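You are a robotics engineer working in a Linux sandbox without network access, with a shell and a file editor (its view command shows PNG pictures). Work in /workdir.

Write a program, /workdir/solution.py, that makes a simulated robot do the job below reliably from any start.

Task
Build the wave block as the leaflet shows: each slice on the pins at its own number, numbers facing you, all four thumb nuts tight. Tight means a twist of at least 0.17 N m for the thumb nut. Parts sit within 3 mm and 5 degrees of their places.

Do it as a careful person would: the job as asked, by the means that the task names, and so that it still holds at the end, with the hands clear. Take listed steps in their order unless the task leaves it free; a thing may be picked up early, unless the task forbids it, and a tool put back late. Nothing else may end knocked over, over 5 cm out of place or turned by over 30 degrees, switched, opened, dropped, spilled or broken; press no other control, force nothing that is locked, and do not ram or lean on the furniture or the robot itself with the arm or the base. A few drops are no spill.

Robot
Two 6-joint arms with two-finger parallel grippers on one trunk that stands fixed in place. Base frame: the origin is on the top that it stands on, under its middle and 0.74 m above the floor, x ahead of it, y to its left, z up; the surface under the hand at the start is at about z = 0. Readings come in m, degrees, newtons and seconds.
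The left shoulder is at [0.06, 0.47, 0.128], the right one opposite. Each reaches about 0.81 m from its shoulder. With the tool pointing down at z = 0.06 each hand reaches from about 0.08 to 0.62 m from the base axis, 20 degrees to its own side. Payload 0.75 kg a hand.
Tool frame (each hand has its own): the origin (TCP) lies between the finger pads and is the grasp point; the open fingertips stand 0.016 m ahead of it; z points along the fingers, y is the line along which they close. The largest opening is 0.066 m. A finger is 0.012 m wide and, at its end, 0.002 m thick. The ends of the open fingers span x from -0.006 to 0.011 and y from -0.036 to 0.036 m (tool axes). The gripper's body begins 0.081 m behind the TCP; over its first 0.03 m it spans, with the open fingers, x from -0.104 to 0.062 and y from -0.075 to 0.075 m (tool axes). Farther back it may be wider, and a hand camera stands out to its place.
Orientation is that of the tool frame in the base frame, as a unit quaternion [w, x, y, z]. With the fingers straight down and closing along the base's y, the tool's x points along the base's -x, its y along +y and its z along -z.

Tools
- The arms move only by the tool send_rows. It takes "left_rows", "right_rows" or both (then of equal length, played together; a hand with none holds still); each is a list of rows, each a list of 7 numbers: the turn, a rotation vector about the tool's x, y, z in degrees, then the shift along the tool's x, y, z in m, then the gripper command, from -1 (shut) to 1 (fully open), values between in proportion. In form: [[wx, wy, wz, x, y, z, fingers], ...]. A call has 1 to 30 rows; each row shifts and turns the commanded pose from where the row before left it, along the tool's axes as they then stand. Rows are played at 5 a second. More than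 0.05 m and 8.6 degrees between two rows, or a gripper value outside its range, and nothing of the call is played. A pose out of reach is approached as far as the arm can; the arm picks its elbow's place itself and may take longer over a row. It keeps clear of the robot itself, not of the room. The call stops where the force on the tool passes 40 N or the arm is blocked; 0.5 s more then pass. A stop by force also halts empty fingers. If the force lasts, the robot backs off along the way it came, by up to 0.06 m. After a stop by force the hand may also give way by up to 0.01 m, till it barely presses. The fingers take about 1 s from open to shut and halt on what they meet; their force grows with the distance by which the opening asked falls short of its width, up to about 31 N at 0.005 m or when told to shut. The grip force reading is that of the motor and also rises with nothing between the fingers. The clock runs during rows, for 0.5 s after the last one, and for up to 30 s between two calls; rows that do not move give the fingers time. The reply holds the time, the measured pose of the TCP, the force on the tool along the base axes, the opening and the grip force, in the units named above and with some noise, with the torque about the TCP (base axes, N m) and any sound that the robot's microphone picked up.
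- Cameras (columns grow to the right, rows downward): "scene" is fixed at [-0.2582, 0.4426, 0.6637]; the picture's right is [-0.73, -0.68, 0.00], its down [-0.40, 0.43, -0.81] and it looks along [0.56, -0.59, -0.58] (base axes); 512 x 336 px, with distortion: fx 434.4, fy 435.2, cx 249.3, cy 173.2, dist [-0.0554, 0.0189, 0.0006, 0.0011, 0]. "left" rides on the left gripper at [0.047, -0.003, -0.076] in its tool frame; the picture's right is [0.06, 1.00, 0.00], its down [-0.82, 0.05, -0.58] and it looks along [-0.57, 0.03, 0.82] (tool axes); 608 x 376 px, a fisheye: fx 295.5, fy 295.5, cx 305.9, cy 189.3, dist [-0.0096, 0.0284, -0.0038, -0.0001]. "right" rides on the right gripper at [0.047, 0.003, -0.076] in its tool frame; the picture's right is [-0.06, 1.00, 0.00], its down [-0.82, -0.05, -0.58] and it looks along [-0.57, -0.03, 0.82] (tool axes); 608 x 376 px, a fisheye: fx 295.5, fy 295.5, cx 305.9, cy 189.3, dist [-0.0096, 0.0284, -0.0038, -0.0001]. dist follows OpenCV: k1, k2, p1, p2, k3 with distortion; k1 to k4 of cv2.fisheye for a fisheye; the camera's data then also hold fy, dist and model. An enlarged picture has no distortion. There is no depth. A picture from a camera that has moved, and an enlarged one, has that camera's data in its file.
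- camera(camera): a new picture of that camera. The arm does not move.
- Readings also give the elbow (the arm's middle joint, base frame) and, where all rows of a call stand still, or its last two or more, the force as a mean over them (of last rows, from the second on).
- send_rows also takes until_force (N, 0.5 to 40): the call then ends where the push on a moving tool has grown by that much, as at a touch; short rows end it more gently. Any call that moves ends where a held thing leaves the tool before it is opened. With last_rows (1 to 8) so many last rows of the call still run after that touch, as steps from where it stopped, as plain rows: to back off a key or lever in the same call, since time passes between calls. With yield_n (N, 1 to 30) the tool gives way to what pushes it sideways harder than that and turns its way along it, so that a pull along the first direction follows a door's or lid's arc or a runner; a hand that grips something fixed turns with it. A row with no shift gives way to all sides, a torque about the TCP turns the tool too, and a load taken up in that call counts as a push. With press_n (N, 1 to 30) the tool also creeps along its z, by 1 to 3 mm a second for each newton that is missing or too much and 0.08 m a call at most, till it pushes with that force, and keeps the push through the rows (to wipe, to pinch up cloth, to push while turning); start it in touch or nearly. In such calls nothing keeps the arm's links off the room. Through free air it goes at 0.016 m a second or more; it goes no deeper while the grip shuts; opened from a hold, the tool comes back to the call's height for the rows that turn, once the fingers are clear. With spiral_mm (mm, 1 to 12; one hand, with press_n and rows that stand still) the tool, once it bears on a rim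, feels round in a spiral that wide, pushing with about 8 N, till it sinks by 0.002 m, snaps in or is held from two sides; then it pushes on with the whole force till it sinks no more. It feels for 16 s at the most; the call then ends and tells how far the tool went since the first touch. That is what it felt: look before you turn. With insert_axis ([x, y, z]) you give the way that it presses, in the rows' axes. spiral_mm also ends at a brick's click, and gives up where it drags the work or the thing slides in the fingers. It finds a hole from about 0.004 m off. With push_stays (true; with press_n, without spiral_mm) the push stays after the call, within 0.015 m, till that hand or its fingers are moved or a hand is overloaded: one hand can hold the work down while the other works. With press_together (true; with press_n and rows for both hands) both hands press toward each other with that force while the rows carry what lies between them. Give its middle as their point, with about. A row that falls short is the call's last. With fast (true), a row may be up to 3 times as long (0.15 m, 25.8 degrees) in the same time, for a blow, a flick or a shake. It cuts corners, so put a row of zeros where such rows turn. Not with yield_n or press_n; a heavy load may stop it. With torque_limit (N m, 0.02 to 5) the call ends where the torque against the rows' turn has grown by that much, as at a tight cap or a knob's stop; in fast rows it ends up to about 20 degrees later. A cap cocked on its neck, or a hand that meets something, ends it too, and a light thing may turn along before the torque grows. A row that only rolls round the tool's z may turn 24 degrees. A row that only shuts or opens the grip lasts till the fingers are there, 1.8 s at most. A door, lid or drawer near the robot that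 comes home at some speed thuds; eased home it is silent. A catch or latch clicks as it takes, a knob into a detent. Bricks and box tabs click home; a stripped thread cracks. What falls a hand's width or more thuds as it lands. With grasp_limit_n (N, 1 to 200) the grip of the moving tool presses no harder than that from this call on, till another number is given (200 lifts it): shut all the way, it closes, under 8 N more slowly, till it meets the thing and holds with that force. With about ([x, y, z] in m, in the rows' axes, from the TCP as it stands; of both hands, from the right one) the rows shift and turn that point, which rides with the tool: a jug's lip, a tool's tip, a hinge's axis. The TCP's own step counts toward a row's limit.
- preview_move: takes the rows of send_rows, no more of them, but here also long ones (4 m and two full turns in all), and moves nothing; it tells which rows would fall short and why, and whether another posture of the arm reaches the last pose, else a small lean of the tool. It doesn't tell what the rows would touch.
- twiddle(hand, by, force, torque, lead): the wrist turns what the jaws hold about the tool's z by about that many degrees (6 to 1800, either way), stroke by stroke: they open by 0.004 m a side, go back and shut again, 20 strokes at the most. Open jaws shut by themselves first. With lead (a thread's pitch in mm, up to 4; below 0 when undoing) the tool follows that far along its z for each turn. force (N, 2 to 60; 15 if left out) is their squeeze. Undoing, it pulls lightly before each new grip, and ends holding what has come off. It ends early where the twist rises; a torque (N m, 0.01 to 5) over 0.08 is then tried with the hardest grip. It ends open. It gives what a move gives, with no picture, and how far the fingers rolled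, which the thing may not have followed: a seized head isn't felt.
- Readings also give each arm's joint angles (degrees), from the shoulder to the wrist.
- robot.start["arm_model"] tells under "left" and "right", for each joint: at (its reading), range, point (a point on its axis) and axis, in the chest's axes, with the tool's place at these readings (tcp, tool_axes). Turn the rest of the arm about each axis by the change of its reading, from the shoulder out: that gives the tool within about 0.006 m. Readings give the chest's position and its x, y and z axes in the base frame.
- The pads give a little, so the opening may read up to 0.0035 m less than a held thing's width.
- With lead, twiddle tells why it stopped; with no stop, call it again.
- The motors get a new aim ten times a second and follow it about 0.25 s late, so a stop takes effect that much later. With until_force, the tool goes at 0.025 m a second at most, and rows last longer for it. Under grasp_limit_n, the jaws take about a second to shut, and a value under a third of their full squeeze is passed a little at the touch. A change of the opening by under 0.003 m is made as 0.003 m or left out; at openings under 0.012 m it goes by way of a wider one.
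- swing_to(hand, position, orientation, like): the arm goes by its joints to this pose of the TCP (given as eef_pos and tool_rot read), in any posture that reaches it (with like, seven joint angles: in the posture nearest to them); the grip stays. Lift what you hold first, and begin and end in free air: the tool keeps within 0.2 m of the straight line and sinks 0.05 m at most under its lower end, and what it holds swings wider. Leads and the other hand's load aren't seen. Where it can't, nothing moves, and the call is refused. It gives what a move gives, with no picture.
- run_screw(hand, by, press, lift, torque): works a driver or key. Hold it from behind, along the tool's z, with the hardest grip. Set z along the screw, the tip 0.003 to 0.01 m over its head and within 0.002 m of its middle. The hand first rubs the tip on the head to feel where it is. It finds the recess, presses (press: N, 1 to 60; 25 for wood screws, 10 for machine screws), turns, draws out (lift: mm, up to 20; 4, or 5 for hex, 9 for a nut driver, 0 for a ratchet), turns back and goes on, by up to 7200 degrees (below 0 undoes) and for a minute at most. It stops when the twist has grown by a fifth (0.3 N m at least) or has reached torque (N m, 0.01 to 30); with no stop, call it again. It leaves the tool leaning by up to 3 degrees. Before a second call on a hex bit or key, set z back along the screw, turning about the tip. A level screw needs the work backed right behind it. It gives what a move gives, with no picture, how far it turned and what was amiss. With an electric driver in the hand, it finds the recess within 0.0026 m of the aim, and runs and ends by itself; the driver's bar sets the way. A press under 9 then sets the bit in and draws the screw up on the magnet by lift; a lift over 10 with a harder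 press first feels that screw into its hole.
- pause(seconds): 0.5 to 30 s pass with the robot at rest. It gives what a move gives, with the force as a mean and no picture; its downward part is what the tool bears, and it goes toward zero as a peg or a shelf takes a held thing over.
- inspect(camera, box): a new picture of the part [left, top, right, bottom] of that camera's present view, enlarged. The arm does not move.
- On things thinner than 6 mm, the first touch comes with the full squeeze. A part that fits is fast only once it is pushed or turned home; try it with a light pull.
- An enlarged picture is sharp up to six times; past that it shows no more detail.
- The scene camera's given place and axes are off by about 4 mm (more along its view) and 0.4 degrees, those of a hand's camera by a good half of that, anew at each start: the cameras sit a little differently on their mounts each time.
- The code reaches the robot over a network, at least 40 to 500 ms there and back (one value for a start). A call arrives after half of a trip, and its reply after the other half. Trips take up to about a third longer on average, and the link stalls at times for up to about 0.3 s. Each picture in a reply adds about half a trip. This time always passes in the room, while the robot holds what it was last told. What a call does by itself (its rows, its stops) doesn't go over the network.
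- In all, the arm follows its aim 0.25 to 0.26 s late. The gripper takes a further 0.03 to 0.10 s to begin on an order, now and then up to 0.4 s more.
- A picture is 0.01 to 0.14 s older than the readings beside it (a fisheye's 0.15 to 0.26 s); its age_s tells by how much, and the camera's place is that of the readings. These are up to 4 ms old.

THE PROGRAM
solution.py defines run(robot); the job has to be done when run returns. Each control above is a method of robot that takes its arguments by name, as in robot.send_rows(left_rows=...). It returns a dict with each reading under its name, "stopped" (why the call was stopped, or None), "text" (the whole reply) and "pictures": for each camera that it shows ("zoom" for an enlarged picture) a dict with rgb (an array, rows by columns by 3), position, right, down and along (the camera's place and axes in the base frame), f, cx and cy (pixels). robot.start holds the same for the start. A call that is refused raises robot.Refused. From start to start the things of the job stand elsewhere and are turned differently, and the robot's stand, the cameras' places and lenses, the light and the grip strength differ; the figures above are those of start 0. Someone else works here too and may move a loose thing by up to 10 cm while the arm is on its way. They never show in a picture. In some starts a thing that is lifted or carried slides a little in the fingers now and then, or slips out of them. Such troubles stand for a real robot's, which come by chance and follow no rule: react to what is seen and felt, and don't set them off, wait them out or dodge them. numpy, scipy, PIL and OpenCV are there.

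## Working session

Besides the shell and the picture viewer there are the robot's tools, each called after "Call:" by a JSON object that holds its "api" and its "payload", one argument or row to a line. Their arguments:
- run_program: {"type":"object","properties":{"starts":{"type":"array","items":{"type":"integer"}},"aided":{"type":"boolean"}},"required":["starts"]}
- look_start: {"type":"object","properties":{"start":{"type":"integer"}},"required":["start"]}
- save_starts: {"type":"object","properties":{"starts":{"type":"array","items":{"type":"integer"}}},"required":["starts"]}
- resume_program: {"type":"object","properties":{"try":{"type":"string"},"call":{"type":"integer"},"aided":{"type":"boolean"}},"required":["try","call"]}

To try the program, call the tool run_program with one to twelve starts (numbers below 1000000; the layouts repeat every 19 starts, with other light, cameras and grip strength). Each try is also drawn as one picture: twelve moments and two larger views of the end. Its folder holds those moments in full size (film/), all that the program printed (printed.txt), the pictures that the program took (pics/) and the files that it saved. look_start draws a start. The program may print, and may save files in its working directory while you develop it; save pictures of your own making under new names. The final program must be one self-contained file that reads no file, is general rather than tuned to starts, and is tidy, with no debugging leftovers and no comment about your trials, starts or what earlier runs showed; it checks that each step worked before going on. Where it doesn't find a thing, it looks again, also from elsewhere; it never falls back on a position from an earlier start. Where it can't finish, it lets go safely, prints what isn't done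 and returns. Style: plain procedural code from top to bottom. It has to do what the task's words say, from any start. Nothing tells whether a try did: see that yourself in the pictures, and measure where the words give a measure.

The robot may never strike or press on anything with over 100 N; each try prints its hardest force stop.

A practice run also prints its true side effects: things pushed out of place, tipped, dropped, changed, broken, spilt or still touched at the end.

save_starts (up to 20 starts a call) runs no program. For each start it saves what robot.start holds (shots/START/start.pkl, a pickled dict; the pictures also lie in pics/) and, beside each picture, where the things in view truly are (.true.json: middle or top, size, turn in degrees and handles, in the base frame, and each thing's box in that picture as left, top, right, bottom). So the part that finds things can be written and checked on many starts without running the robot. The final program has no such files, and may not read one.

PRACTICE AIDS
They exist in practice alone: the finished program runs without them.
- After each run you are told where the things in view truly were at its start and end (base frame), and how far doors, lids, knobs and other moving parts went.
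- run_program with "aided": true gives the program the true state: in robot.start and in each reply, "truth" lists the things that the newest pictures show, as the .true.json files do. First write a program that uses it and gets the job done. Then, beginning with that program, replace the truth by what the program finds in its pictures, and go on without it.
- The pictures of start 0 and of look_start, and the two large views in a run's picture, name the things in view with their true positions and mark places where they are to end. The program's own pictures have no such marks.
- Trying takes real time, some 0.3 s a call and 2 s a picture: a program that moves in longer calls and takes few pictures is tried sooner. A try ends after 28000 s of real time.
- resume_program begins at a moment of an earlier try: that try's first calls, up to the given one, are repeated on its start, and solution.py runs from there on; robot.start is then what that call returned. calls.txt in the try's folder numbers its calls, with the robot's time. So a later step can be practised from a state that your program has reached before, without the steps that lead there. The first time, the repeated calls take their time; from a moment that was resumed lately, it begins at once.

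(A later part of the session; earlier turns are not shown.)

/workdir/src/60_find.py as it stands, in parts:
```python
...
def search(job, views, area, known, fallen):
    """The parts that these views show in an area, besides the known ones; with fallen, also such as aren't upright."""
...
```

```bash
cd /workdir && cat t85.py; echo ------; ls runs | sed 's/_start.*//' | sort | uniq -c | tail -30; echo; grep -h "  hold" runs/0[3-5]*/notes.txt | wc -l; grep "  hold" runs/0[3-5]*/notes.txt | grep -v "(0, 0, 0)" | head -80
```

```text
exec(open('dev.py').read())
d='runs/056_start250'
R=Replay(d); job=pickle.load(open(d+'/job_slice9_320.pkl','rb')); job['robot']=R; job['views']=[]; R.i=320; _LOG[:]=[0]*320
_ch=check_hold; S=[]
def check_hold(job,hand,view):
    arm=job['arms'][hand]; S.append((view,arm['hold'].copy(),arm['held'],bodies_of(resting(job))))
    return _ch(job,hand,view)
_f=find_over_place
def find_over_place(*a): raise End()
try: install(job,'slice',10)
except End as e: print(e)
pickle.dump(S,open('v/hold250.pkl','wb'))
ims=[]
for view,hold,part,blockers in S[1:]:
    hold=S[1][1]
    pads, closing = carry(inverse(hold), PAD), np.abs(hold[1, :3])
    shape, sigma = shape_about(part["shape"], pads), spread(3.0 - 1.5 * closing, 0.7 + 2.3 * closing)
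    fits=[]
    for x, z, angle in [(x, z, angle) for z in (0, 0.007, 0.013) for x in (0, -0.005, 0.005) for angle in (0, -7, 7)]:
        slid = frame(PAD + [x, 0, z], turn("y", angle)) @ frame(-PAD) @ hold @ frame(pads)
        fit = fit_pose([view], shape, view["tool"] @ slid, sigma, blockers, (10, 8, 6, 4, 2.5, 1.5, 1.5)); fits.append(fit)
        print(x,z,angle,step_of(inverse(view['tool'] @ hold @ frame(pads)) @ fit['pose'])/spread(1,1), round(fit['support'],2), fit['count'])
    view=dict(view,image=np.sqrt(view['image']/255)*300)
    ims+=[draw(view,[(shape,p)],3,blockers)[150:1000,400:1450] for p in (view['tool']@hold@frame(pads),fits[2]['pose'])]
mont(ims,'v.png',2)
------
      1 027
      1 028
     12 029
     12 030
      1 031
      1 032
     12 033
      1 034
      1 035
      1 036
      1 037
      1 038
      1 039
     12 040
     12 041
     12 042
      1 043
      1 044
      1 045
      1 046
      1 047
      1 048
      1 049
      1 050
      1 051
      1 052
     12 053
     12 054
     12 055
     12 056

4118
runs/030_start184/notes.txt:[68]   hold [ 0.39 -0.28 -0.02  0.1  -0.15  0.26] 0.75 109 [0 0 0]
runs/030_start184/notes.txt:[73]   hold [-0.19  0.07  0.27  0.21  0.26 -0.26] 0.68 108 [0 0 0]
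runs/030_start184/notes.txt:[89]   hold [ 0.08 -0.05 -0.26 -0.2  -0.38 -0.1 ] 0.71 104 [0 0 0]
runs/030_start184/notes.txt:[94]   hold [-0.24  0.14 -0.35 -0.17 -0.11  0.13] 0.64 79 [-0.01  0.01  0.  ]
runs/030_start184/notes.txt:[111]   hold [-0.34  0.1  -0.4   0.37 -0.86  0.28] 0.74 107 [0 0 0]
runs/030_start184/notes.txt:[116]   hold [-0.02 -0.2  -0.09 -0.05 -0.01 -0.28] 0.73 107 [0 0 0]
runs/030_start184/notes.txt:[132]   hold [ 0.85 -0.28  0.24  0.02  0.08 -0.13] 0.71 118 [0 0 0]
runs/030_start184/notes.txt:[147]   hold [-0.12 -0.15  0.21  0.05  0.1   0.05] 0.68 92 [0 0 0]
runs/030_start184/notes.txt:[152]   hold [-0.09  0.12 -0.03  0.23 -0.04 -0.29] 0.64 91 [0 0 0]
runs/030_start184/notes.txt:[166]   hold [-0.06 -0.11  0.01  0.04  0.32  0.14] 0.68 111 [0 0 0]
runs/030_start184/notes.txt:[171]   hold [-0.07  0.03  0.01  0.2  -0.54 -0.39] 0.70 111 [0 0 0]
runs/030_start184/notes.txt:[185]   hold [-0.07 -0.01  0.15  0.13  0.75  0.09] 0.71 128 [0 0 0]
runs/030_start184/notes.txt:[190]   hold [-0.13 -0.02  0.    0.01 -0.36 -0.11] 0.69 128 [0 0 0]
runs/030_start184/notes.txt:[204]   hold [-0.14  0.02 -0.76  0.29 -0.17 -0.14] 0.72 104 [0 0 0]
runs/030_start184/notes.txt:[223]   hold [-0.77 -0.16  0.64 -0.12  0.66 -0.26] 0.66 99 [0 0 0]
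runs/030_start184/notes.txt:[228]   hold [-0.25 -0.    0.01  0.03  0.3   0.07] 0.62 99 [0 0 0]
runs/030_start184/notes.txt:[245]   hold [ 0.36 -0.14  0.46  0.27  1.    0.  ] 0.73 112 [0 0 0]
runs/030_start184/notes.txt:[250]   hold [-0.26  0.21  0.1   0.18 -0.77 -0.15] 0.78 111 [0 0 0]
runs/030_start184/notes.txt:[263]   hold [-0.33 -0.13  0.46 -0.51 -1.15 -0.15] 0.66 108 [0 0 0]
runs/030_start184/notes.txt:[278]   hold [-0.32  0.15  0.17  0.14  0.29 -0.29] 0.71 96 [0 0 0]
runs/030_start184/notes.txt:[283]   hold [-0.06 -0.04 -0.06  0.08  0.03  0.13] 0.79 69 [0 0 0]
runs/030_start184/notes.txt:[298]   hold [-0.6   0.06  0.35 -0.09 -0.67  0.11] 0.63 110 [0 0 0]
runs/030_start184/notes.txt:[304]   hold [ 0.67 -0.26  0.46 -0.41 -1.46 -0.15] 0.57 95 [0.01 0.01 7.  ]
runs/030_start184/notes.txt:[321]   hold [-0.6  -0.12 -0.13  0.06 -0.99  0.14] 0.67 113 [0 0 0]
runs/030_start184/notes.txt:[326]   hold [ 0.39  0.21  0.09  0.07  0.09 -0.34] 0.68 113 [0 0 0]
runs/030_start184/notes.txt:[340]   hold [-1.   -0.03 -0.59  0.09 -1.22  0.46] 0.65 92 [0 0 0]
runs/030_start184/notes.txt:[345]   hold [-0.18  0.06 -0.31  0.04 -1.52  0.12] 0.69 97 [0 0 0]
runs/030_start184/notes.txt:[359]   hold [-0.15  0.3  -0.01  0.45  0.31 -0.36] 0.87 95 [0 0 0]
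runs/030_start184/notes.txt:[365]   hold [ 0.08 -0.14  0.16  0.11  0.23 -0.08] 0.84 83 [0 0 0]
runs/030_start184/notes.txt:[381]   hold [ 0.14 -0.47  0.61  0.9   0.05  0.44] 0.87 44 [0 0 0]
runs/030_start184/notes.txt:[386]   hold [-0.28  0.01 -0.47 -0.82 -0.04  0.22] 0.93 38 [0 0 0]
runs/030_start184/notes.txt:[406]   hold [-0.33  0.12  0.7  -0.66 -0.03 -0.08] 0.74 117 [0 0 0]
runs/030_start184/notes.txt:[407]   hold [-0.08 -0.28  0.17 -0.47 -0.02 -0.04] 0.76 71 [0 0 0]
runs/030_start184/notes.txt:[412]   hold [ 0.22  0.41  0.29 -0.2   0.37  0.18] 0.67 102 [0 0 0]
runs/030_start184/notes.txt:[413]   hold [-0.11 -0.12  0.32 -0.65 -0.05 -0.16] 0.71 68 [0 0 0]
runs/030_start184/notes.txt:[431]   hold [-0.12 -0.44 -0.07 -0.04  0.05  0.15] 0.96 60 [0 0 0]
runs/030_start184/notes.txt:[452]   hold [-0.19 -0.21  0.47  0.27  0.05  0.12] 0.88 70 [0 0 0]
runs/030_start184/notes.txt:[453]   hold [-0.43 -0.46  0.86 -0.06  0.08  0.16] 0.75 71 [0 0 0]
runs/030_start184/notes.txt:[458]   hold [-0.18  0.52  0.91 -1.34 -0.14 -0.12] 0.73 64 [0 0 0]
runs/030_start184/notes.txt:[459]   hold [ 0.13  0.08  0.87  1.55 -0.29  0.37] 0.63 62 [0 0 0]
runs/030_start184/notes.txt:[476]   hold [ 0.03 -0.26  0.47  1.03  0.58 -0.01] 0.85 56 [0 0 0]
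runs/030_start184/notes.txt:[548]   hold [ 0.13  0.11 -0.79  0.49 -0.79  0.01] 0.74 56 [0 0 0]
runs/030_start184/notes.txt:[564]   hold [0.11 0.02 0.49 0.07 0.43 0.02] 0.82 60 [0 0 0]
runs/030_start184/notes.txt:[700]   hold [ 0.32 -1.13  0.46  0.92  0.38  0.  ] 0.86 56 [0 0 0]
runs/030_start184/notes.txt:[772]   hold [ 0.05  0.25  0.09 -0.93  0.7  -0.01] 0.82 55 [0 0 0]
runs/030_start195/notes.txt:[69]   hold [-0.11  0.01  0.43  0.54  0.37  0.03] 0.74 109 [0 0 0]
runs/030_start195/notes.txt:[74]   hold [ 0.07 -0.28 -0.    0.21  0.05 -0.23] 0.71 108 [0 0 0]
runs/030_start195/notes.txt:[91]   hold [ 0.18 -0.01  0.28 -0.19  0.15  0.14] 0.74 103 [0 0 0]
runs/030_start195/notes.txt:[96]   hold [-0.41  0.08 -0.07  0.01  0.12 -0.08] 0.73 101 [0 0 0]
runs/030_start195/notes.txt:[111]   hold [-0.24  0.3  -0.25  0.13 -0.28 -0.15] 0.72 117 [0 0 0]
runs/030_start195/notes.txt:[116]   hold [ 0.13 -0.3  -0.06  0.07 -0.16 -0.02] 0.74 118 [0 0 0]
runs/030_start195/notes.txt:[132]   hold [ 0.41 -0.05 -0.19 -0.06  0.31  0.07] 0.75 129 [0 0 0]
runs/030_start195/notes.txt:[146]   hold [-0.25  0.19 -0.04  0.16 -0.11  0.18] 0.76 104 [0 0 0]
runs/030_start195/notes.txt:[151]   hold [ 0.33 -0.21  0.1   0.08 -0.36 -0.41] 0.59 105 [0.01 0.01 7.  ]
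runs/030_start195/notes.txt:[165]   hold [-0.06  0.23  0.41  0.3   0.72  0.06] 0.70 114 [0 0 0]
runs/030_start195/notes.txt:[170]   hold [-0.21 -0.33  0.17 -0.02 -0.69 -0.1 ] 0.68 114 [0 0 0]
runs/030_start195/notes.txt:[184]   hold [-0.16 -0.17  0.21  0.12  0.38 -0.09] 0.75 107 [0 0 0]
runs/030_start195/notes.txt:[198]   hold [ 0.55 -0.02  0.66  0.11  1.23 -0.25] 0.75 109 [0 0 0]
runs/030_start195/notes.txt:[203]   hold [-0.03  0.09 -0.22  0.01 -0.21  0.03] 0.74 108 [0 0 0]
runs/030_start195/notes.txt:[216]   hold [ 0.47 -0.47  0.56  0.09  0.85 -0.01] 0.72 140 [0 0 0]
runs/030_start195/notes.txt:[230]   hold [ 0.55 -0.16  0.55  0.31  0.92 -0.09] 0.74 111 [0 0 0]
runs/030_start195/notes.txt:[235]   hold [-0.24 -0.02 -0.21  0.09  0.08  0.03] 0.69 112 [0 0 0]
runs/030_start195/notes.txt:[250]   hold [-0.01  0.13  1.11  0.14  1.19  0.04] 0.75 105 [0 0 0]
runs/030_start195/notes.txt:[255]   hold [-0.2  -0.01  0.01  0.05 -0.8   0.01] 0.79 105 [0 0 0]
runs/030_start195/notes.txt:[269]   hold [-0.06  0.04  0.95  0.11  0.6  -0.09] 0.78 107 [0 0 0]
runs/030_start195/notes.txt:[274]   hold [-0.15 -0.28 -0.11  0.06 -0.08 -0.03] 0.81 107 [0 0 0]
runs/030_start195/notes.txt:[288]   hold [-0.04 -0.19 -0.12  0.2   0.18  0.04] 0.73 114 [0 0 0]
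runs/030_start195/notes.txt:[293]   hold [-0.25  0.17 -0.16 -0.09 -0.05 -0.07] 0.64 109 [0 0 0]
runs/030_start195/notes.txt:[308]   hold [ 0.67 -0.18 -0.62  0.17  0.53 -0.15] 0.69 120 [0 0 0]
runs/030_start195/notes.txt:[323]   hold [-0.69  0.36 -0.31 -0.09 -0.88  0.46] 0.71 97 [0 0 0]
runs/030_start195/notes.txt:[328]   hold [-0.08 -0.12  0.11 -0.29 -0.39 -0.19] 0.77 98 [0 0 0]
runs/030_start195/notes.txt:[341]   hold [-2.19  0.27 -0.93 -0.11 -3.01 -0.08] 0.68 116 [0 0 0]
runs/030_start195/notes.txt:[346]   hold [0.97 0.04 0.44 0.02 0.06 0.15] 0.63 120 [0 0 0]
runs/030_start195/notes.txt:[377]   hold [ 0.01  0.09 -0.06 -1.22 -0.05  0.03] 0.88 48 [0 0 0]
runs/030_start195/notes.txt:[382]   hold [ 0.13 -0.03 -0.45  0.95 -0.    0.07] 0.84 41 [0 0 0]
runs/030_start195/notes.txt:[394]   hold [ 0.23 -0.17  0.41 -0.67 -0.13 -0.29] 0.86 93 [0 0 0]
runs/030_start195/notes.txt:[409]   hold [ 0.09  0.34  0.13 -1.26 -0.04  0.42] 0.88 48 [0 0 0]
runs/030_start195/notes.txt:[414]   hold [ 0.08 -0.01 -0.73  1.15  0.01  0.22] 0.89 43 [0 0 0]
runs/030_start195/notes.txt:[428]   hold [ 0.01  3.75 -0.05  0.06  0.01  0.06] 0.96 67 [0 0 0]
runs/030_start195/notes.txt:[521]   hold [-0.06 -0.28  0.53 -1.15  0.12 -0.22] 0.75 119 [0 0 0]
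```

```bash
cd /workdir && sed -n 315,373p src/70_plan.py; cat src/89_job.py; cat src/30_fit.py
```

```text
                              {"part": part, "grasps": chosen, "goal": way[-1], "way": "slide", "slack": slack}))
    cost, plan = min(plans, key=lambda plan: plan[0])
    note('slide', cost, plan and [(plan['goal']-pose)[:2,3], [(h, g['lean'], g['side'], float(g['pose'][1,3])) for h,g in plan['grasps'].items()]])
    return plan if cost < np.inf else None


def seat_of(kind, index):
    """Where a part belongs, in the plate's frame; index counts the places of its kind."""
    if kind == "slice":
        return frame((pin_x(index + 1), 0, PLATE_HEIGHT))
    if kind == "spacer":
        return frame(((-STUD_X, STUD_X)[index], 0, PLATE_HEIGHT))
    if kind == "bar":
        return upright(0, (-ROW_HALF_SPACING, ROW_HALF_SPACING)[index], PLATE_HEIGHT + FOOT_HEIGHT, 90)
    x, y = ((-1, -1), (1, 1), (-1, 1), (1, -1))[index]
    return frame((x * STUD_X, y * ROW_HALF_SPACING, PLATE_HEIGHT + 2 * FOOT_HEIGHT))


def goals_of(job, kind, index):
    """The poses in the room at which a part sits on its place."""
    yaws = [0, 180] if kind == "spacer" else [0]
    return [job["plate"] @ seat_of(kind, index) @ upright(0, 0, 0, yaw) for yaw in yaws]


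def parts_for(job, kind, index):
    """The loose parts that fit a place, the handiest first."""
    parts = loose_parts(job, kind)
    if kind == "slice" or not parts:
        return [part for part in parts if part["number"] == index + 1] or [part for part in parts if part["lie"]]
    seats = [goals_of(job, kind, later)[0][:2, 3] for later in range(index, KIT[kind])][:len(parts)]
    squares = [[np.sum((part["pose"][:2, 3] - seat) ** 2) for part in parts] for seat in seats]
    first = linear_sum_assignment(squares)[1][0]
    return parts[first:] + parts[:first]


def plan_next(job, kind, index):
    """The next move toward filling a place; if the part is hemmed in, a neighbour goes first. None if there is none."""
    parts, goals = parts_for(job, kind, index), goals_of(job, kind, index)
    for slack in (PICK_SLACK, TIGHT_SLACK):
        for part in parts:
            plan = plan_move(job, part, goals, slack)
            if plan:
                return plan
    for part in parts:
        plan = plan_slide(job, part, TIGHT_SLACK) if kind == "bar" else None
        if kind == "spacer":
            plan = plan_draw(job, part, bodies_of(resting(job), part))[1]
            note('draw', plan and [(plan['goal']-part['pose'])[:2,3], [(h, g['lean']) for h,g in plan['grasps'].items()]])
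        if plan:
            return plan
        outline = carry(part["pose"], part["shape"]["skin"])
        gaps = [(distances(outline, bodies_of([other]), 0.08).min(), other)
                for other in loose_parts(job) if other is not part]
        for gap, other in sorted(gaps, key=lambda near: near[0]):
            later = goals_of(job, other["kind"], (other["number"] or KIT[other["kind"]]) - 1)
            plan = plan_move(job, other, later, TIGHT_SLACK, direct=False) if gap < 0.06 else None
            if plan:
                return plan
    return None


# ---------------------------------------------------------------- the job

def new_job(robot):
    arms = {hand: new_arm(robot.start, hand) for hand in HANDS}
    # The very tips may come nearer to what a part lies on than the rest of the hand may come to anything.
    fingers = np.minimum(skin_of(finger_solids(0.0)[2:], 0.007), [1, 1, FINGER_SECTIONS[0, 4] - 0.0025])
    job = {"robot": robot, "arms": arms, "shapes": kit_shapes(), "room": room_bodies(arms),
           "finger skin": fingers, "palm skin": skin_of([box(*limits) for limits in HAND_BOXES], 0.018),
           "plate": None, "parts": [], "fixtures": [], "views": [], "clutter": np.zeros((2, 2), np.float32)}
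    take_readings(job, robot.start)
    for hand, arm in arms.items():
        picture = robot.start["pictures"][hand]
        arm["aim"], arm["camera"] = aim_for(arm, arm["joints"]), inverse(arm["read"]) @ picture_pose(picture)
        arm["lens"] = make_view(picture, arm["camera"])["lens"]
        mount_camera(arm, picture)
    return job


def look_over(job, hand, distance):
    """Take pictures of the table all round this hand, and sight the plate in each that shows it."""
    make_way_for(job, hand)
    for x, y, yaw, lean in SURVEY[hand]:
        if not travel(job, hand, viewpoint((x, y, 0), yaw, lean, distance)):
            job["views"].append(look(job, hand))
            sight_plate(job, job["views"][-1])


def survey(job):
    """Look over the table with both hands, learn the arms' errors from the plate and find the parts.

    Returns whether both hands have seen the plate.
    """
    for distance in (0.31, 0.36):
        for hand in ("right", "left"):
            if len(job["arms"][hand]["sightings"]) < 3:
                look_over(job, hand, distance)
    if not all(arm["sightings"] for arm in job["arms"].values()):
        return False
    for view in job["views"]:
        place_view(job["arms"][view["hand"]], view)
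    for hand in HANDS:
        learn_table_tone(job, hand)
    leaflet = find_leaflet(job, job["views"])
    job["fixtures"] = [new_part(job, "plate", job["plate"])] + ([leaflet] if leaflet else [])
    job["parts"] = search(job, job["views"], WORK_AREA, [], False)
    map_clutter(job, job["views"])
    note('found', {k: KIT[k]-lacking(job['parts'],k) for k in KIT}, [len(a['sightings']) for a in job['arms'].values()])
    checkpoint(job, 'survey')
    return True


def spot_for_dragging(job, arm):
    """The roomiest spot to which the held bar can be dragged away from the pins without running into anything."""
    start, skin, bodies = levelled(arm["held"]["pose"]), load_skin(job, arm), bodies_of(resting(job))
    outward = job["plate"][:3, 1] * np.sign(carry(inverse(job["plate"]), start[:3, 3])[1])
    shifts, spots = np.arange(0, 0.16, 0.005), []
    for along in (0.0, -0.04, 0.04):
        way = [frame(shift * outward) @ start @ frame((0, along, 0)) for shift in shifts]
        tools = [spot @ inverse(arm["hold"]) for spot in way]
        room = clearances(job, tools, skin, bodies)[0]
        blocked = np.cumsum(np.diff(np.int8(room > 0), prepend=0) < 0)
        strains = np.array([strain_of(arm, tool) for tool in tools])
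        spots += zip(0.02 * blocked - room + 0.02 * (shifts + abs(along)) + 0.001 * strains, way)
    note('lay down', np.array([cost for cost, _ in spots]).reshape(3, -1)[:, ::2] * 1000)
    return min(spots, key=lambda spot: spot[0])[1]


def lay_down_bar(job, keeper, other):
    """A bar that the other hand has lost drags its loose end: draw that clear of the work, and lower the bar.

    Returns whether it lies on the table; a bar that is already on a stud is left there.
    """
    arm, bar = job["arms"][keeper], job["arms"][keeper]["held"]
    if apart(held_pose(arm), job["plate"] @ bar["bound for"])[0] < ENTRY["bar"]:
        return False
    let_go(job, [other], PICK_SLACK)
    rise(job, other, 0.06)
    pull = frame(0.03 * unit((arm["pose"] - held_pose(arm))[:3, 3] * [1, 1, 0]))
    glide(job, {keeper: pull @ arm["pose"]}, still=1)
    return is_holding(arm) and put_down(job, [keeper], spot_for_dragging(job, arm))


def give_back(job, hands, origin):
    """After a move has failed, set the part back where it was taken; returns whether the hands could do that."""
    arms = [job["arms"][hand] for hand in hands]
    if not all(arm["held"] for arm in arms):
        return False
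    note('FAILED', name_of(arms[0]['held']), [(arm['gap'], arm['pose'][:3,3].round(3).tolist()) for arm in arms])
    checkpoint(job, 'failed')
    for _ in range(3):
        set_gap(job, hands, 0.0)
        if not all(is_holding(arm) for arm in arms):
            break
        if put_down(job, hands, origin):
            return True
    for keeper, other in zip(arms, arms[::-1]):
        if is_holding(keeper) and not is_holding(other) and lay_down_bar(job, keeper["hand"], other["hand"]):
            return True
    note('LOST', job['robot'].camera(camera='scene') and 0)
    let_go(job, hands, PICK_SLACK)
    return False


def carry_out(job, plan):
    """Make a planned move, and if it fails, find out where that has left the part."""
    part, hands, way = plan["part"], list(plan["grasps"]), plan["way"]
    if way == "draw":
        draw_aside(job, part, plan["grasps"], plan["goal"])
        return
    if not pick(job, part, plan["grasps"], plan["slack"]):
        note('NOT PICKED', name_of(part), part['doubtful'])
        blame(job, {hand: part["pose"] @ approach_of(grasp)["pose"] for hand, grasp in plan["grasps"].items()})
        return
    origin, place, part["bound for"] = at_rest(part), inverse(job["plate"]) @ plan["goal"], None
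    if way != "seat":
        done = (slide if way == "slide" else put_down)(job, hands, plan["goal"])
    elif part["kind"] == "nut":
        done = screw_on(job, hands[0], place)
    else:
        done, part["bound for"] = seat(job, hands, place), place
    if done and way == "tip":
        part["lie"] = next_lie(part)
        part["doubtful"] = part["misread"] = part["kind"] == "slice"
    elif not done:
        blame(job, {hand: plan["goal"] @ grasp["pose"] for hand, grasp in plan["grasps"].items()})
        if not give_back(job, hands, origin):
            part["pose"] = raised(part["pose"], min(0.0, origin[2, 3] + 0.03 - part["pose"][2, 3]))
            part["doubtful"] = part["misread"] = True
            clear_doubts(job)
            find_missing(job, [part["kind"]], part["pose"][:2, 3])


def blame(job, tools):
    """Note that the hands have failed at these poses, so that others are preferred from now on."""
    for hand, tool in tools.items():
        job["arms"][hand]["failures"].append(solve_joints(job["arms"][hand], tool))


def install(job, kind, index):
    """Fill a place on the plate with a part of its kind; returns whether that was done."""
    looked_again = False
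    for _ in range(16):
        clear_doubts(job)
        if len(placed_parts(job, kind)) > index:
            checkpoint(job, '%s%d' % (kind, index))
            break
        if not parts_for(job, kind, index):
            find_missing(job, [kind], job["plate"][:2, 3])
        plan = plan_next(job, kind, index)
        if plan is not None:
            carry_out(job, plan)
        elif looked_again or not parts_for(job, kind, index):
            break
        else:
            looked_again = True
            for part in parts_for(job, kind, index):
                part["doubtful"] = part["misread"] = True
    return len(placed_parts(job, kind)) > index


def build(job):
    """Follow the leaflet as far as that goes: the slices by their numbers, the spacers, the bars and the nuts."""
    if not survey(job):
        print("The plate with the pins is not to be seen.")
        return
    find_missing(job, KIT, job["plate"][:2, 3])
    for kind, index in [(kind, index) for kind, count in KIT.items() for index in range(count)]:
        if not install(job, kind, index):
            break
    for again in (False, True, True):
        for nut in placed_parts(job, "nut"):
            if not (again and nut["tight"]):
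                go_over(job, nut)


def clear_hands(job):
    """Set down what is still held, and take both hands away from the work."""
    holding = [hand for hand, arm in job["arms"].items() if arm["held"]]
    if holding:
        give_back(job, holding, job["arms"][holding[0]]["held"]["rest"])
    for hand, arm in job["arms"].items():
        if travel(job, hand, home_of(arm)):
            rise(job, hand, 0.06)


def left_undone(job):
    missing = {kind: count - len(placed_parts(job, kind)) for kind, count in KIT.items()}
    nuts = placed_parts(job, "nut")
    return ([f"{count} of the {kind}s not in place" for kind, count in missing.items() if count]
            + ["a nut not tight" for nut in nuts if not nut["tight"]]
            + ["a nut perhaps not all the way down" for nut in nuts if nut["doubtful"]])


def run(robot):
    job = new_job(robot)
    try:
        build(job)
    except robot.Refused as refusal:
        print("The robot refused a call:", refusal)
    clear_hands(job)
    undone = left_undone(job)
    print("Not done: " + "; ".join(undone) + "." if undone else "The wave block is built and its four nuts are tight.")
# ---------------------------------------------------------------- fitting shapes to pictures

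def make_view(picture, pose):
    lens = {key: picture[key] for key in ("f", "fy", "cx", "cy", "dist", "model") if key in picture}
    image = cv2.GaussianBlur(np.asarray(picture["rgb"], np.float32), (0, 0), 0.7)
    rows, columns = np.indices(image.shape[:2])
    clear = np.zeros(image.shape[:2], np.uint8)
    clear[3:-3, 3:-3] = 1
    if lens.get("model") == "fisheye":
        clear[np.hypot(columns - lens["cx"], rows - lens["cy"]) > 1.08 * lens["f"]] = 0
    return {"lens": lens, "image": image, "clear": clear, "pose": pose}


def visible_edges(view, shape, pose, blockers):
    """The shape's edge points that the view can see: own-frame points, pixels and pixel normals."""
    eye = view["pose"][:3, 3]
    points, tangents = outline_points(shape, carry(inverse(pose), eye))
    placed = carry(pose, points)
    pixels = pixels_of(view, placed)
    keep = sample(view["clear"], pixels, True) > 0
    keep[keep] = ~hidden(placed[keep], eye, [(shape["solids"], pose)], -0.00015)
    keep[keep] = ~hidden(placed[keep], eye, blockers, -0.00015)
    points, pixels = points[keep], pixels[keep]
    along = pixels_of(view, carry(pose, points + tangents[keep] * 1e-4)) - pixels
    span = np.linalg.norm(along, axis=1) * np.linalg.norm(placed[keep] - eye, axis=1) / view["lens"]["f"]
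    keep = span > 0.15e-4
    return points[keep], pixels[keep], unit(along[keep]) @ np.array([[0.0, 1.0], [-1.0, 0.0]])


def edge_profiles(view, pixels, normals, reach):
    """Offsets along the normals and the contrast of an edge at each of them."""
    offsets = np.arange(-math.ceil(reach * 2) - 2, math.ceil(reach * 2) + 3) * 0.5
    line = pixels[:, None] + offsets[:, None] * normals[:, None]
    aside = (normals @ np.array([[0.0, 1.0], [-1.0, 0.0]]))[:, None]
    colours = sum(sample(view["image"], line + shift * aside) for shift in (-0.8, 0.8)) / 2
    change = np.linalg.norm(colours[:, 2:] - colours[:, :-2], axis=2)
    return offsets[1:-1], change, colours[:, 1:-1].mean(2)


def find_edges(view, pixels, normals, reach):
    """For each pixel, the offset to the likeliest edge within reach, and how clear it is (0 to 1)."""
    offsets, change, brightness = edge_profiles(view, pixels, normals, reach)
    inner = change[:, 1:-1]
    peak = (inner >= change[:, :-2]) & (inner > change[:, 2:])
    clarity = np.clip((inner - 1.5) / (0.07 * brightness[:, 1:-1] + 2.5), 0, None)
    clarity = peak * clarity / (1 + clarity)
    best = np.argmax(clarity ** 2 * np.exp(-(offsets[1:-1] / reach) ** 2), axis=1)
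    index = np.arange(len(pixels))
    before, top, after = change[index, best], change[index, best + 1], change[index, best + 2]
    fine = np.clip((after - before) / (2 * (2 * top - before - after) + 1e-9), -0.5, 0.5)
    return offsets[best + 1] + 0.5 * fine, clarity[index, best]


def edge_slopes(view, points, normals, pose):
    """How the edge points move along their normals for a small step of the pose in its own frame."""
    placed = carry(pose, points)
    pixels = pixels_of(view, placed)
    slopes = np.stack([np.sum((pixels_of(view, placed + 1e-5 * pose[:3, axis]) - pixels) * normals, 1)
                       for axis in range(3)], 1) / 1e-5
    return np.hstack([slopes, np.cross(points, slopes)])


def fit_pose(views, shape, guess, sigma, blockers=(), reaches=(6, 4, 2.5, 1.5, 1.5), start=None):
    """Fit a shape's edges to the views, with sigma as the doubt about the guess in its own frame.

    Returns the pose, the share of edge points that met an edge, their count and the fit's weight.
    """
    pose = guess if start is None else start
    weight, support, count = np.zeros((6, 6)), 0.0, 0
    for reach in reaches:
        slopes, offsets, clarity = [], [], []
        for view in views:
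            points, pixels, normals = visible_edges(view, shape, pose, blockers)
            scale = view["lens"]["f"] / 300
            offset, clear = find_edges(view, pixels, normals, reach * scale ** 0.8)
            slopes.append(edge_slopes(view, points, normals, pose) / scale ** 0.5)
            offsets.append(offset / scale ** 0.5)
            clarity.append(clear)
        slopes, offsets, clarity = np.vstack(slopes), np.concatenate(offsets), np.concatenate(clarity)
        count = len(offsets)
        if count < 8:
            return {"pose": pose, "support": 0.0, "count": count, "weight": np.zeros((6, 6))}
        drift, step = step_of(inverse(guess) @ pose), np.zeros(6)
        for width in np.array([0.8, 0.5, 0.35, 0.3]) * reach:
            trust = clarity ** 2 / (1 + ((offsets - slopes @ step) / width) ** 2) ** 2 / (0.35 * reach) ** 2
            weight = slopes.T @ (slopes * trust[:, None])
            step = np.linalg.solve(weight + np.diag(sigma ** -2.0), slopes.T @ (trust * offsets) - drift / sigma ** 2)
        pose = pose @ pose_of(step)
        support = float(np.mean(np.minimum(clarity * 2, 1) * np.exp(-((offsets - slopes @ step) / 0.9) ** 2)))
    return {"pose": pose, "support": support, "count": count, "weight": weight}


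def fit_nearby(view, shape, guess, sigma, blockers, reaches):
    """Fit a shape to one view; if that goes badly, also from guesses a little aside, as an arm can be that far off."""
    best = fit_pose([view], shape, guess, sigma, blockers, reaches)
    for angle in range(0, 360, 60):
        if best["support"] < 0.52:
            fit = fit_pose([view], shape, frame(0.005 * turn("z", angle)[:, 0]) @ guess, sigma, blockers, reaches)
            best = fit if fit["support"] > best["support"] + 0.06 else best
    return best
```

```bash
cd /workdir && cat > t86.py <<'E'
import re,glob,numpy as np
rows=[]
for f in sorted(glob.glob('runs/0[3-5]*/notes.txt')):
    held=None
    for l in open(f):
        m=re.search(r'gripped (\S+)',l)
        if m: held=m.group(1)
        m=re.match(r'\[(\d+)\]\s+hold \[(.*?)\] (\S+) (\d+) \[(.*?)\]',l)
        if m:
            rows.append((f[5:-10],int(m.group(1)),held,np.array(m.group(2).split(),float),float(m.group(3)),int(m.group(4)),np.array(m.group(5).split(),float)))
        elif 'hold unseen' in l: print(f,l.strip(),held)
print(len(rows))
nz=[r for r in rows if np.any(r[6]!=0)]
print('nonzero guesses',len(nz))
big=[r for r in rows if np.linalg.norm(r[3][:3])>2.5 or np.abs(r[3][3:]).max()>4.5]
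print('big',len(big))
for r in big:
    if np.any(r[6]!=0): print(r[0],r[1],r[2],r[3],r[4],r[5],r[6])
print('big with nominal guess', sum(not np.any(r[6]!=0) for r in big))
s=np.array([r[4] for r in rows if 'slice' in r[2]]); print(np.percentile(s,[0.1,1,5,25,50]))
E
python3 t86.py; python3 t85.py 2>&1 | tail -60
```

```text
4118
nonzero guesses 284
big 250
030_start196 467 a [ 2.53 -5.27  1.39  6.09  1.48 -0.  ] 0.61 64 [-0.01  0.    0.  ]
030_start197 135 slice [ 0.98 -0.22 -6.93  0.11  1.48  0.07] 0.72 130 [0. 0. 7.]
030_start197 193 slice [ 0.45  0.03 -3.74 -0.08  1.51  0.09] 0.7 127 [0.01 0.   0.  ]
030_start197 354 slice [-3.700e-01  7.000e-02 -1.069e+01 -1.100e-01 -1.000e-02  1.700e-01] 0.67 140 [0.01 0.01 0.  ]
030_start199 112 slice [-1.36  0.18 -6.1   0.14 -0.8  -0.15] 0.74 132 [0.01 0.   0.  ]
030_start199 301 slice [ 0.31  0.29 -5.36 -0.04  0.33  0.12] 0.75 129 [0.01 0.   0.  ]
030_start199 366 slice [-0.38  0.28 -5.43 -0.   -0.96  0.19] 0.67 104 [0.   0.01 0.  ]
030_start199 386 slice [ 0.44 -0.29 -5.06 -0.18  1.55 -0.13] 0.65 128 [ 0.01  0.   -7.  ]
030_start200 110 slice [-0.63  0.09 -4.84  0.3  -0.29 -0.39] 0.7 129 [ 0.  0. -7.]
030_start200 235 slice [ 0.64 -0.27 -7.19  0.2   2.01 -0.35] 0.75 130 [0.01 0.   0.  ]
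030_start202 734 a [ 1.13  1.69 -2.44  5.29 -2.89  0.01] 0.64 59 [ 0.  0. -7.]
030_start204 292 slice [ 0.82 -0.14 -5.67 -0.05 -0.18 -0.17] 0.71 110 [0.01 0.   0.  ]
030_start204 314 slice [-0.15  0.17 -6.13 -0.09  0.56 -0.12] 0.72 129 [ 0.01  0.   -7.  ]
030_start205 162 slice [ 0.28 -0.06 -4.59 -0.02 -0.24 -0.16] 0.68 129 [0.01 0.   0.  ]
030_start205 305 slice [ 0.25 -0.09 -9.8   0.21  0.34 -0.02] 0.68 115 [ 0.    0.01 -7.  ]
033_start209 323 slice [-0.66 -0.28 -6.27  0.14 -1.74  0.29] 0.61 130 [0.01 0.   0.  ]
033_start209 357 slice [ -0.46  -0.05 -17.62   0.06   0.17  -0.36] 0.69 144 [ 0.01  0.01 -7.  ]
033_start211 159 slice [ 0.08  0.17 -6.26  0.25  0.07 -0.16] 0.64 112 [0.   0.01 0.  ]
033_start211 197 slice [ 0.63  0.15 -3.48  0.12  2.1  -0.02] 0.72 122 [0.01 0.   0.  ]
033_start211 269 slice [-0.13 -0.01 -8.66  0.08 -1.4   0.28] 0.68 130 [0.01 0.   0.  ]
033_start213 138 slice [ 0.29 -0.05 -7.23  0.19 -0.83  0.24] 0.7 115 [0.01 0.   0.  ]
033_start213 241 slice [ 1.42  0.11  2.62 -0.06  1.29  0.08] 0.64 104 [ 0.  0. -7.]
033_start213 259 slice [ 0.48  0.22 -9.93  0.03  0.54 -0.24] 0.72 132 [0.01 0.   0.  ]
033_start213 352 slice [-1.1   0.25 -5.47  0.08  0.61 -0.09] 0.59 131 [0.01 0.01 7.  ]
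033_start214 183 slice [  0.47   0.05 -10.14  -0.3    0.58  -0.27] 0.66 136 [0.01 0.01 0.  ]
033_start215 226 slice [-0.4   0.05 -3.09 -0.13  1.14  0.11] 0.71 128 [ 0.01  0.   -7.  ]
033_start217 172 slice [ 0.05  0.16 -5.39  0.5   0.69 -0.32] 0.68 129 [0.01 0.   0.  ]
033_start217 356 slice [-2.52  0.35 -1.99 -0.3  -2.89 -0.04] 0.63 98 [0.   0.01 0.  ]
039_start213 11 slice [  0.55  -0.25 -10.81  -0.13   1.09   0.21] 0.61 142 [0.   0.01 0.  ]
039_start213 30 slice [ -0.78   0.27 -10.82   0.13  -0.72  -0.18] 0.72 115 [0.   0.01 0.  ]
040_start218 132 slice [ 0.32 -0.08 -6.69 -0.09 -0.73  0.35] 0.73 107 [0.   0.01 0.  ]
040_start218 598 a [ 1.58  6.56  0.48 -3.48  0.71  0.01] 0.7 61 [-0.01  0.    0.  ]
040_start219 69 slice [-0.31  0.02 -6.38  0.23  0.35 -0.25] 0.77 129 [0.01 0.   0.  ]
040_start219 94 slice [-5.61 -0.43  0.04  0.29  1.17  0.6 ] 0.45 83 [0.01 0.01 7.  ]
040_start220 831 a [ 1.18  1.19 -2.45  5.26 -4.38  0.04] 0.57 56 [0.01 0.01 7.  ]
040_start223 774 a [-1.98  2.52 -0.79 -6.01 -5.71  0.06] 0.61 52 [ 0.  0. -7.]
040_start224 162 slice [ 0.63 -0.16  2.6   0.5  -0.76 -0.02] 0.56 115 [0.01 0.01 7.  ]
040_start224 368 slice [-0.11  0.38  2.96  0.14 -4.2  -0.17] 0.58 83 [0.01 0.01 7.  ]
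040_start225 120 slice [ 0.04  0.18 -7.34  0.3  -1.36 -0.15] 0.74 131 [0.01 0.   0.  ]
040_start225 307 slice [  0.17   0.15 -13.2    0.22  -0.05  -0.18] 0.72 137 [0.01 0.01 0.  ]
040_start225 342 slice [-0.51  0.28 -6.89  0.13 -1.47 -0.03] 0.68 133 [0.   0.01 0.  ]
040_start226 93 slice [ 1.18 -0.59  2.2  -0.13  0.91 -0.09] 0.57 105 [0.01 0.01 7.  ]
040_start227 220 slice [-0.45  0.11 -8.29  0.04 -1.23  0.02] 0.73 121 [0.01 0.   0.  ]
040_start227 328 slice [-0.05  0.32 -4.43  0.49 -0.56 -0.2 ] 0.64 129 [0.01 0.   0.  ]
040_start227 819 a [-3.09 -1.93  1.37  0.67 -0.3  -0.01] 0.56 53 [0.01 0.01 7.  ]
040_start228 143 slice [-0.36  0.25 -4.16  0.36  0.08 -0.29] 0.71 130 [0.01 0.   0.  ]
040_start228 162 slice [ 6.04  1.88 -0.14 -0.02 -9.68 -0.01] 0.37 139 [0.01 0.01 7.  ]
040_start228 411 slice [ 1.19 -0.26  1.95 -0.08 -4.99 -0.25] 0.59 103 [0.01 0.01 7.  ]
040_start228 578 a [ 0.05 -0.24 -0.2   4.52 -0.11  0.31] 0.73 46 [ 0.  0. -7.]
041_start230 582 a [ 1.74  0.44 -2.63  1.9  -7.11  0.  ] 0.6 59 [-0.01  0.   -7.  ]
041_start231 86 slice [-0.61 -0.04 -6.07  0.01  0.14  0.03] 0.63 131 [0.01 0.   0.  ]
041_start231 140 slice [ -0.85  -0.21 -12.94   0.06  -1.15   0.1 ] 0.67 141 [0.   0.01 7.  ]
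041_start231 312 slice [ 0.11  0.16 -7.78  0.16 -0.03  0.07] 0.68 112 [0.   0.01 0.  ]
041_start234 67 slice [ -0.02  -0.1  -14.74  -0.02  -1.    -0.36] 0.71 138 [0.01 0.01 0.  ]
041_start234 100 slice [-0.78  0.02 -6.31  0.06 -1.31 -0.37] 0.64 131 [0.01 0.   0.  ]
041_start234 299 slice [  0.44   0.27 -13.55  -0.17   2.83   0.19] 0.69 143 [0.01 0.01 0.  ]
041_start235 533 a [ 2.03  0.53 -2.71  1.64 -5.06  0.02] 0.62 58 [ 0.  0. -7.]
041_start237 272 slice [ 5.950e+00 -2.000e-02 -7.410e+00 -1.000e-02  1.574e+01  1.000e-01] 0.67 85 [ 0.01  0.01 -7.  ]
041_start238 109 slice [-0.39 -0.24 -4.3   0.17 -0.11 -0.51] 0.73 100 [ 0.  0. -7.]
041_start238 383 slice [-0.14  0.06 -7.26 -0.08 -0.49 -0.1 ] 0.6 132 [0.01 0.01 0.  ]
041_start239 76 slice [-0.17  0.22 -7.01  0.15  0.77 -0.31] 0.75 129 [0.01 0.   0.  ]
041_start239 326 slice [ 0.06  0.14 -5.15  0.09 -0.18 -0.27] 0.64 125 [0.01 0.   0.  ]
041_start239 345 slice [ 0.06  0.07 -8.11  0.13 -1.54 -0.38] 0.64 132 [0.01 0.01 0.  ]
043_start249 291 slice [ 0.23 -0.06 -5.15  0.16  0.37 -0.16] 0.74 122 [0.01 0.   0.  ]
053_start228 69 slice [-0.08  0.31 -7.31  0.22  0.81 -0.2 ] 0.7 130 [ 0.01  0.   -7.  ]
053_start228 140 slice [  0.42   0.4  -13.61   0.38  -0.09   0.26] 0.71 141 [0.01 0.01 0.  ]
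053_start228 154 slice [-0.19  0.14 -6.16  0.28  0.27 -0.24] 0.71 130 [0.01 0.   0.  ]
053_start231 67 slice [ 0.2   0.03 -6.18  0.17 -0.05 -0.22] 0.74 128 [0.01 0.   0.  ]
053_start231 86 slice [-1.17  0.16 -3.58 -0.2  -0.41  0.19] 0.67 122 [ 0.  0. -7.]
053_start231 102 slice [-0.63 -0.04 -8.08  0.18 -0.43 -0.18] 0.64 131 [ 0.01  0.   -7.  ]
053_start231 230 slice [ 0.45  0.32 -6.54 -0.13  0.43 -0.11] 0.7 128 [0.01 0.   0.  ]
053_start234 118 slice [-0.26  0.09 -3.86 -0.03 -1.45  0.07] 0.67 127 [0.01 0.   0.  ]
053_start234 275 slice [-0.16 -0.14 -3.83  0.11 -0.64 -0.05] 0.66 127 [0.01 0.   0.  ]
053_start238 124 slice [-1.02 -0.22 -5.62  0.07 -1.02  0.04] 0.74 126 [0.01 0.   0.  ]
053_start238 253 slice [ 0.83 -0.05 -3.64  0.28  0.93 -0.29] 0.76 124 [0.01 0.   0.  ]
053_start238 313 slice [ 0.83 -0.54 -6.45 -0.25  5.94 -0.41] 0.68 128 [ 0.    0.01 -7.  ]
053_start238 356 slice [-0.22 -0.   -6.36 -0.1  -0.33 -0.22] 0.66 125 [ 0.01  0.   -7.  ]
053_start239 76 slice [-0.05  0.36 -5.19  0.07  0.74 -0.22] 0.72 129 [0.01 0.   0.  ]
053_start239 185 slice [-0.47  0.26 -6.83  0.06  0.92 -0.1 ] 0.68 129 [ 0.01  0.   -7.  ]
055_start240 67 slice [-0.23  0.2  -7.   -0.16 -0.04 -0.03] 0.71 129 [0.01 0.   0.  ]
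055_start240 247 slice [ 0.66  0.15 -2.96  0.03  2.26 -0.03] 0.68 116 [ 0.  0. -7.]
055_start240 345 slice [ 0.27  0.11 -4.92  0.23  1.06 -0.25] 0.65 112 [ 0.  0. -7.]
055_start240 363 slice [-0.64  0.35 -5.32  0.21  0.75 -0.01] 0.57 131 [0.01 0.01 7.  ]
055_start240 595 a [  -0.   -113.14   -0.73   -0.44   -0.     -0.16] 0.52 33 [0.01 0.01 7.  ]
055_start240 598 a [-0.08  4.08  0.46 -0.52  0.    0.  ] 0.54 35 [0.01 0.01 7.  ]
055_start241 123 slice [-0.14 -0.04 -7.06  0.17 -1.   -0.28] 0.76 131 [0.01 0.   0.  ]
055_start241 325 slice [-0.64  0.03 -5.54  0.19 -0.74 -0.27] 0.67 123 [0.01 0.   0.  ]
055_start242 104 slice [-0.21 -0.01 -6.21  0.04 -0.51 -0.23] 0.66 129 [0.01 0.   0.  ]
055_start242 198 slice [ 0.32 -0.03 -6.89  0.08  1.   -0.26] 0.71 128 [0.01 0.   0.  ]
055_start248 942 a [ 0.97  0.63 -1.43  3.22 -6.14 -0.02] 0.6 55 [ 0.  0. -7.]
055_start249 100 slice [-0.44  0.12 -5.38  0.01 -0.21 -0.36] 0.69 129 [0.01 0.   0.  ]
055_start249 258 slice [ 0.95  0.09 -4.64 -0.01  1.15 -0.15] 0.7 126 [0.01 0.   0.  ]
055_start250 251 slice [ 0.2   0.26 -7.58  0.41 -0.48 -0.14] 0.64 130 [0.01 0.   0.  ]
055_start250 622 a [ 1.52  0.18  1.01 -5.69  5.15 -0.11] 0.36 51 [0.01 0.01 7.  ]
055_start250 635 a [-2.2  -2.42  5.52  0.35 -0.24 -0.  ] 0.4 47 [0.01 0.01 7.  ]
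055_start250 1013 a [ 5.1   2.62  2.61 -4.71  8.7   0.  ] 0.64 66 [-0.01  0.    7.  ]
055_start251 89 slice [-5.800e-01 -1.000e-02 -1.153e+01 -1.500e-01 -2.700e-01 -2.900e-01] 0.65 121 [0.01 0.01 0.  ]
055_start251 142 slice [ 0.16  0.33 -4.53  0.1  -0.4   0.03] 0.65 109 [0.01 0.   0.  ]
055_start251 574 a [-0.23 -0.21 -9.96 -0.09 -0.92 -0.  ] 0.62 59 [0.   0.01 0.  ]
056_start228 365 slice [-0.55  0.19 -7.49  0.26 -0.45 -0.13] 0.59 142 [0.01 0.01 7.  ]
056_start229 747 a [ 1.35  1.26  2.83 -0.5  -1.82  0.  ] 0.43 50 [0.01 0.01 7.  ]
056_start229 775 a [ 3.75 -3.46 -0.38  0.51  0.21  0.  ] 0.73 59 [-0.01  0.    0.  ]
056_start230 380 slice [-0.89 -0.42 -0.19 -2.2  -4.97  0.48] 0.58 100 [0.01 0.01 7.  ]
056_start230 727 a [ 1.51 -0.12 -2.22 -0.07 -6.48 -0.  ] 0.62 58 [ 0.  0. -7.]
056_start231 67 slice [ 0.44  0.18 -5.23  0.16  1.15 -0.15] 0.74 128 [0.01 0.   0.  ]
056_start231 120 slice [-1.17 -0.1  -9.58  0.31 -1.28 -0.23] 0.66 133 [0.   0.01 0.  ]
056_start240 66 slice [ 0.24  0.29 -4.78 -0.21  1.31 -0.01] 0.73 127 [0.01 0.   0.  ]
056_start240 176 slice [ 0.09  0.2  -5.07  0.   -0.08 -0.04] 0.67 123 [0.01 0.   0.  ]
056_start241 69 slice [ 0.1   0.18 -7.01  0.2   0.22 -0.26] 0.76 129 [0.01 0.   0.  ]
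056_start241 123 slice [-0.28 -0.14 -6.89  0.19 -0.09  0.24] 0.76 131 [0.01 0.   0.  ]
056_start241 325 slice [ 0.02 -0.06 -5.75  0.17 -0.65 -0.21] 0.67 125 [0.01 0.   0.  ]
056_start241 836 a [ 0.41 -2.82  2.17 -2.24  0.43 -0.04] 0.73 56 [-0.01  0.    0.  ]
056_start242 200 slice [ 0.74 -0.08 -3.12  0.12  1.75 -0.14] 0.69 128 [0.01 0.   0.  ]
056_start242 254 slice [-0.01  0.12 -5.24 -0.06  1.02 -0.04] 0.67 129 [0.01 0.   0.  ]
056_start242 355 slice [-1.7  -0.06 -4.73 -0.13 -3.9  -0.04] 0.57 136 [0.01 0.01 7.  ]
056_start243 75 slice [-0.2   0.18  1.67 -0.21 -5.42 -0.41] 0.59 115 [0.01 0.01 7.  ]
056_start243 907 a [-3.09  5.59  2.88 -4.12 -1.95 -0.  ] 0.54 52 [0.01 0.01 7.  ]
056_start250 292 slice [ 0.22  0.2  -3.26  0.01  0.09 -0.01] 0.71 116 [0.01 0.   0.  ]
056_start250 351 slice [-6.59 -1.98 -6.83 -0.09 -8.65 -0.48] 0.62 97 [0. 0. 7.]
056_start250 356 slice [-8.63 -0.27 -7.65 -0.36 -1.7   0.01] 0.49 86 [0.01 0.01 7.  ]
big with nominal guess 130
[355]   down [ 5.89 -2.8  -4.5  25.6 ]
[356]   hold [-8.63 -0.27 -7.65 -0.36 -1.7   0.01] 0.49 86 [0.01 0.01 7.  ]
[357]   eased [ 0.7  1.  -1.5]
[360]   plate [-0.86 -0.51 -1.05  0.23  0.22  0.  ] 0.50 645
[360]   seated slice 11 [-1.23  0.95  1.34  0.77  1.01 -0.73] 0.22 169

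0 0 0 [-0.4   0.26  0.3  -0.23  0.16 -0.15] 0.57 83
0 0 -7 [ 1.76 -0.29 -1.3  -0.23  5.17 -0.2 ] 0.4 93
0 0 7 [-6.59 -1.98 -6.83 -0.09 -8.65 -0.48] 0.62 97
-0.005 0 0 [-1.63  0.48  0.98 -0.14 -2.75 -0.13] 0.44 83
-0.005 0 -7 [-7.2   0.   -0.31 -0.18  9.64 -0.25] 0.32 48
-0.005 0 7 [-3.98  0.44  0.36 -0.01 -7.64  0.06] 0.47 68
0.005 0 0 [ 4.64  0.52  1.36  0.04  0.9  -0.21] 0.21 109
0.005 0 -7 [ 3.78  0.66  1.55 -0.2   7.26 -0.21] 0.36 96
0.005 0 7 [ 3.57  0.67  1.74 -0.15 -3.95 -0.14] 0.31 107
0 0.007 0 [-1.38 -1.37 -5.79 -0.28  1.46 -0.48] 0.45 89
0 0.007 -7 [ 1.25 -0.61 -6.91 -0.07  6.93  0.07] 0.26 100
0 0.007 7 [ 1.08 -1.4  -4.35 -0.41 -6.62 -0.07] 0.29 114
-0.005 0.007 0 [-2.56 -1.62 -5.22 -0.21 -1.08 -0.43] 0.37 89
-0.005 0.007 -7 [-5.27 -0.01 -6.43 -0.3   6.49 -0.27] 0.17 79
-0.005 0.007 7 [-6.68 -2.06 -6.92 -0.09 -8.69 -0.45] 0.6 98
0.005 0.007 0 [ 2.72 -1.01 -3.46 -0.27 -0.75 -0.16] 0.25 109
0.005 0.007 -7 [ 2.31  0.04 -5.34 -0.03  7.97  0.05] 0.28 104
0.005 0.007 7 [ 6.    0.53 -3.95 -0.24 -9.24 -0.25] 0.2 129
0 0.013 0 [ -0.37   0.26 -14.45  -0.05   0.55  -0.2 ] 0.17 114
0 0.013 -7 [  1.5   -0.75 -10.45  -0.08   9.27  -0.09] 0.25 106
0 0.013 7 [-0.85 -0.01 -9.32 -0.42 -8.24 -0.13] 0.28 117
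-0.005 0.013 0 [-3.55 -2.32 -8.74 -0.4  -1.   -0.43] 0.42 96
-0.005 0.013 -7 [ -1.09  -0.21 -12.4   -0.05   5.69  -0.19] 0.23 101
-0.005 0.013 7 [ -6.45   0.3  -12.68  -0.3   -4.56  -0.5 ] 0.36 99
0.005 0.013 0 [  5.5   -0.4  -12.31  -0.05  -1.62  -0.13] 0.11 129
0.005 0.013 -7 [  4.29  -0.38 -12.49  -0.24   4.48   0.11] 0.09 123
0.005 0.013 7 [  4.59  -0.03 -11.5   -0.02  -6.13  -0.14] 0.11 131
0 0 0 [ 0.05  0.37  0.99 -0.34 -2.04 -0.19] 0.58 88
0 0 -7 [ 1.17 -0.21 -0.46 -0.32  1.42 -0.42] 0.43 94
0 0 7 [-3.28 -0.82 -2.93 -0.26 -7.89 -0.5 ] 0.51 90
-0.005 0 0 [-8.33 -1.7  -5.51 -0.3  -4.22 -0.34] 0.32 80
-0.005 0 -7 [-6.72  0.    0.41 -0.18  8.19 -0.38] 0.28 56
-0.005 0 7 [-3.24 -0.06 -0.07 -0.19 -8.21 -0.18] 0.37 69
0.005 0 0 [ 4.47  0.02  0.28 -0.34 -3.04 -0.18] 0.29 114
0.005 0 -7 [ 1.25 -0.18 -0.35 -0.32  1.53 -0.39] 0.42 94
0.005 0 7 [ 3.8   0.09  0.59 -0.46 -6.24 -0.15] 0.28 114
0 0.007 0 [ 0.72  0.   -1.16 -0.33  0.57 -0.14] 0.44 96
0 0.007 -7 [ 2.93  0.36 -5.27  0.17  6.25  0.41] 0.25 107
0 0.007 7 [  1.46  -0.94  -4.24  -0.55 -10.46  -0.07] 0.37 122
-0.005 0.007 0 [-1.83 -1.41 -4.36 -0.43 -2.49 -0.19] 0.44 93
-0.005 0.007 -7 [-9.72  0.42 -5.97 -0.18  7.34 -0.12] 0.28 58
-0.005 0.007 7 [-0.48 -0.03  0.36 -0.08 -2.56 -0.18] 0.52 86
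0.005 0.007 0 [ 3.42 -0.12 -7.04 -0.06  1.45 -0.21] 0.2 115
0.005 0.007 -7 [ 4.75 -0.82 -2.37  0.04  8.79 -0.28] 0.24 109
0.005 0.007 7 [ 6.69 -0.53 -9.02 -0.1  -6.54 -0.11] 0.15 111
0 0.013 0 [  0.08   0.46 -16.71  -0.03  -0.35  -0.21] 0.19 85
0 0.013 -7 [  2.45  -0.66 -15.09  -0.11   6.81  -0.19] 0.21 84
0 0.013 7 [ -0.16   0.59 -12.1   -0.04  -7.13  -0.19] 0.16 96
-0.005 0.013 0 [ -4.52   0.99 -14.38   0.08  -0.11  -0.09] 0.1 68
-0.005 0.013 -7 [ -2.68  -0.02 -13.84  -0.04   6.38  -0.12] 0.08 64
-0.005 0.013 7 [ -1.38  -0.52 -15.52  -0.13  -7.99  -0.17] 0.19 89
0.005 0.013 0 [  7.77  -0.45 -11.54   0.16  -1.04   0.1 ] 0.14 105
0.005 0.013 -7 [  2.82  -0.7  -15.44   0.04   8.57  -0.22] 0.21 88
0.005 0.013 7 [  5.96   0.02 -10.71  -0.09  -7.25  -0.21] 0.13 110Traceback (most recent call last):
  File "/workdir/t86.py", line 20, in <module>
    s=np.array([r[4] for r in rows if 'slice' in r[2]]); print(np.percentile(s,[0.1,1,5,25,50]))
                                      ^^^^^^^^^^^^^^^
TypeError: argument of type 'NoneType' is not iterable
```

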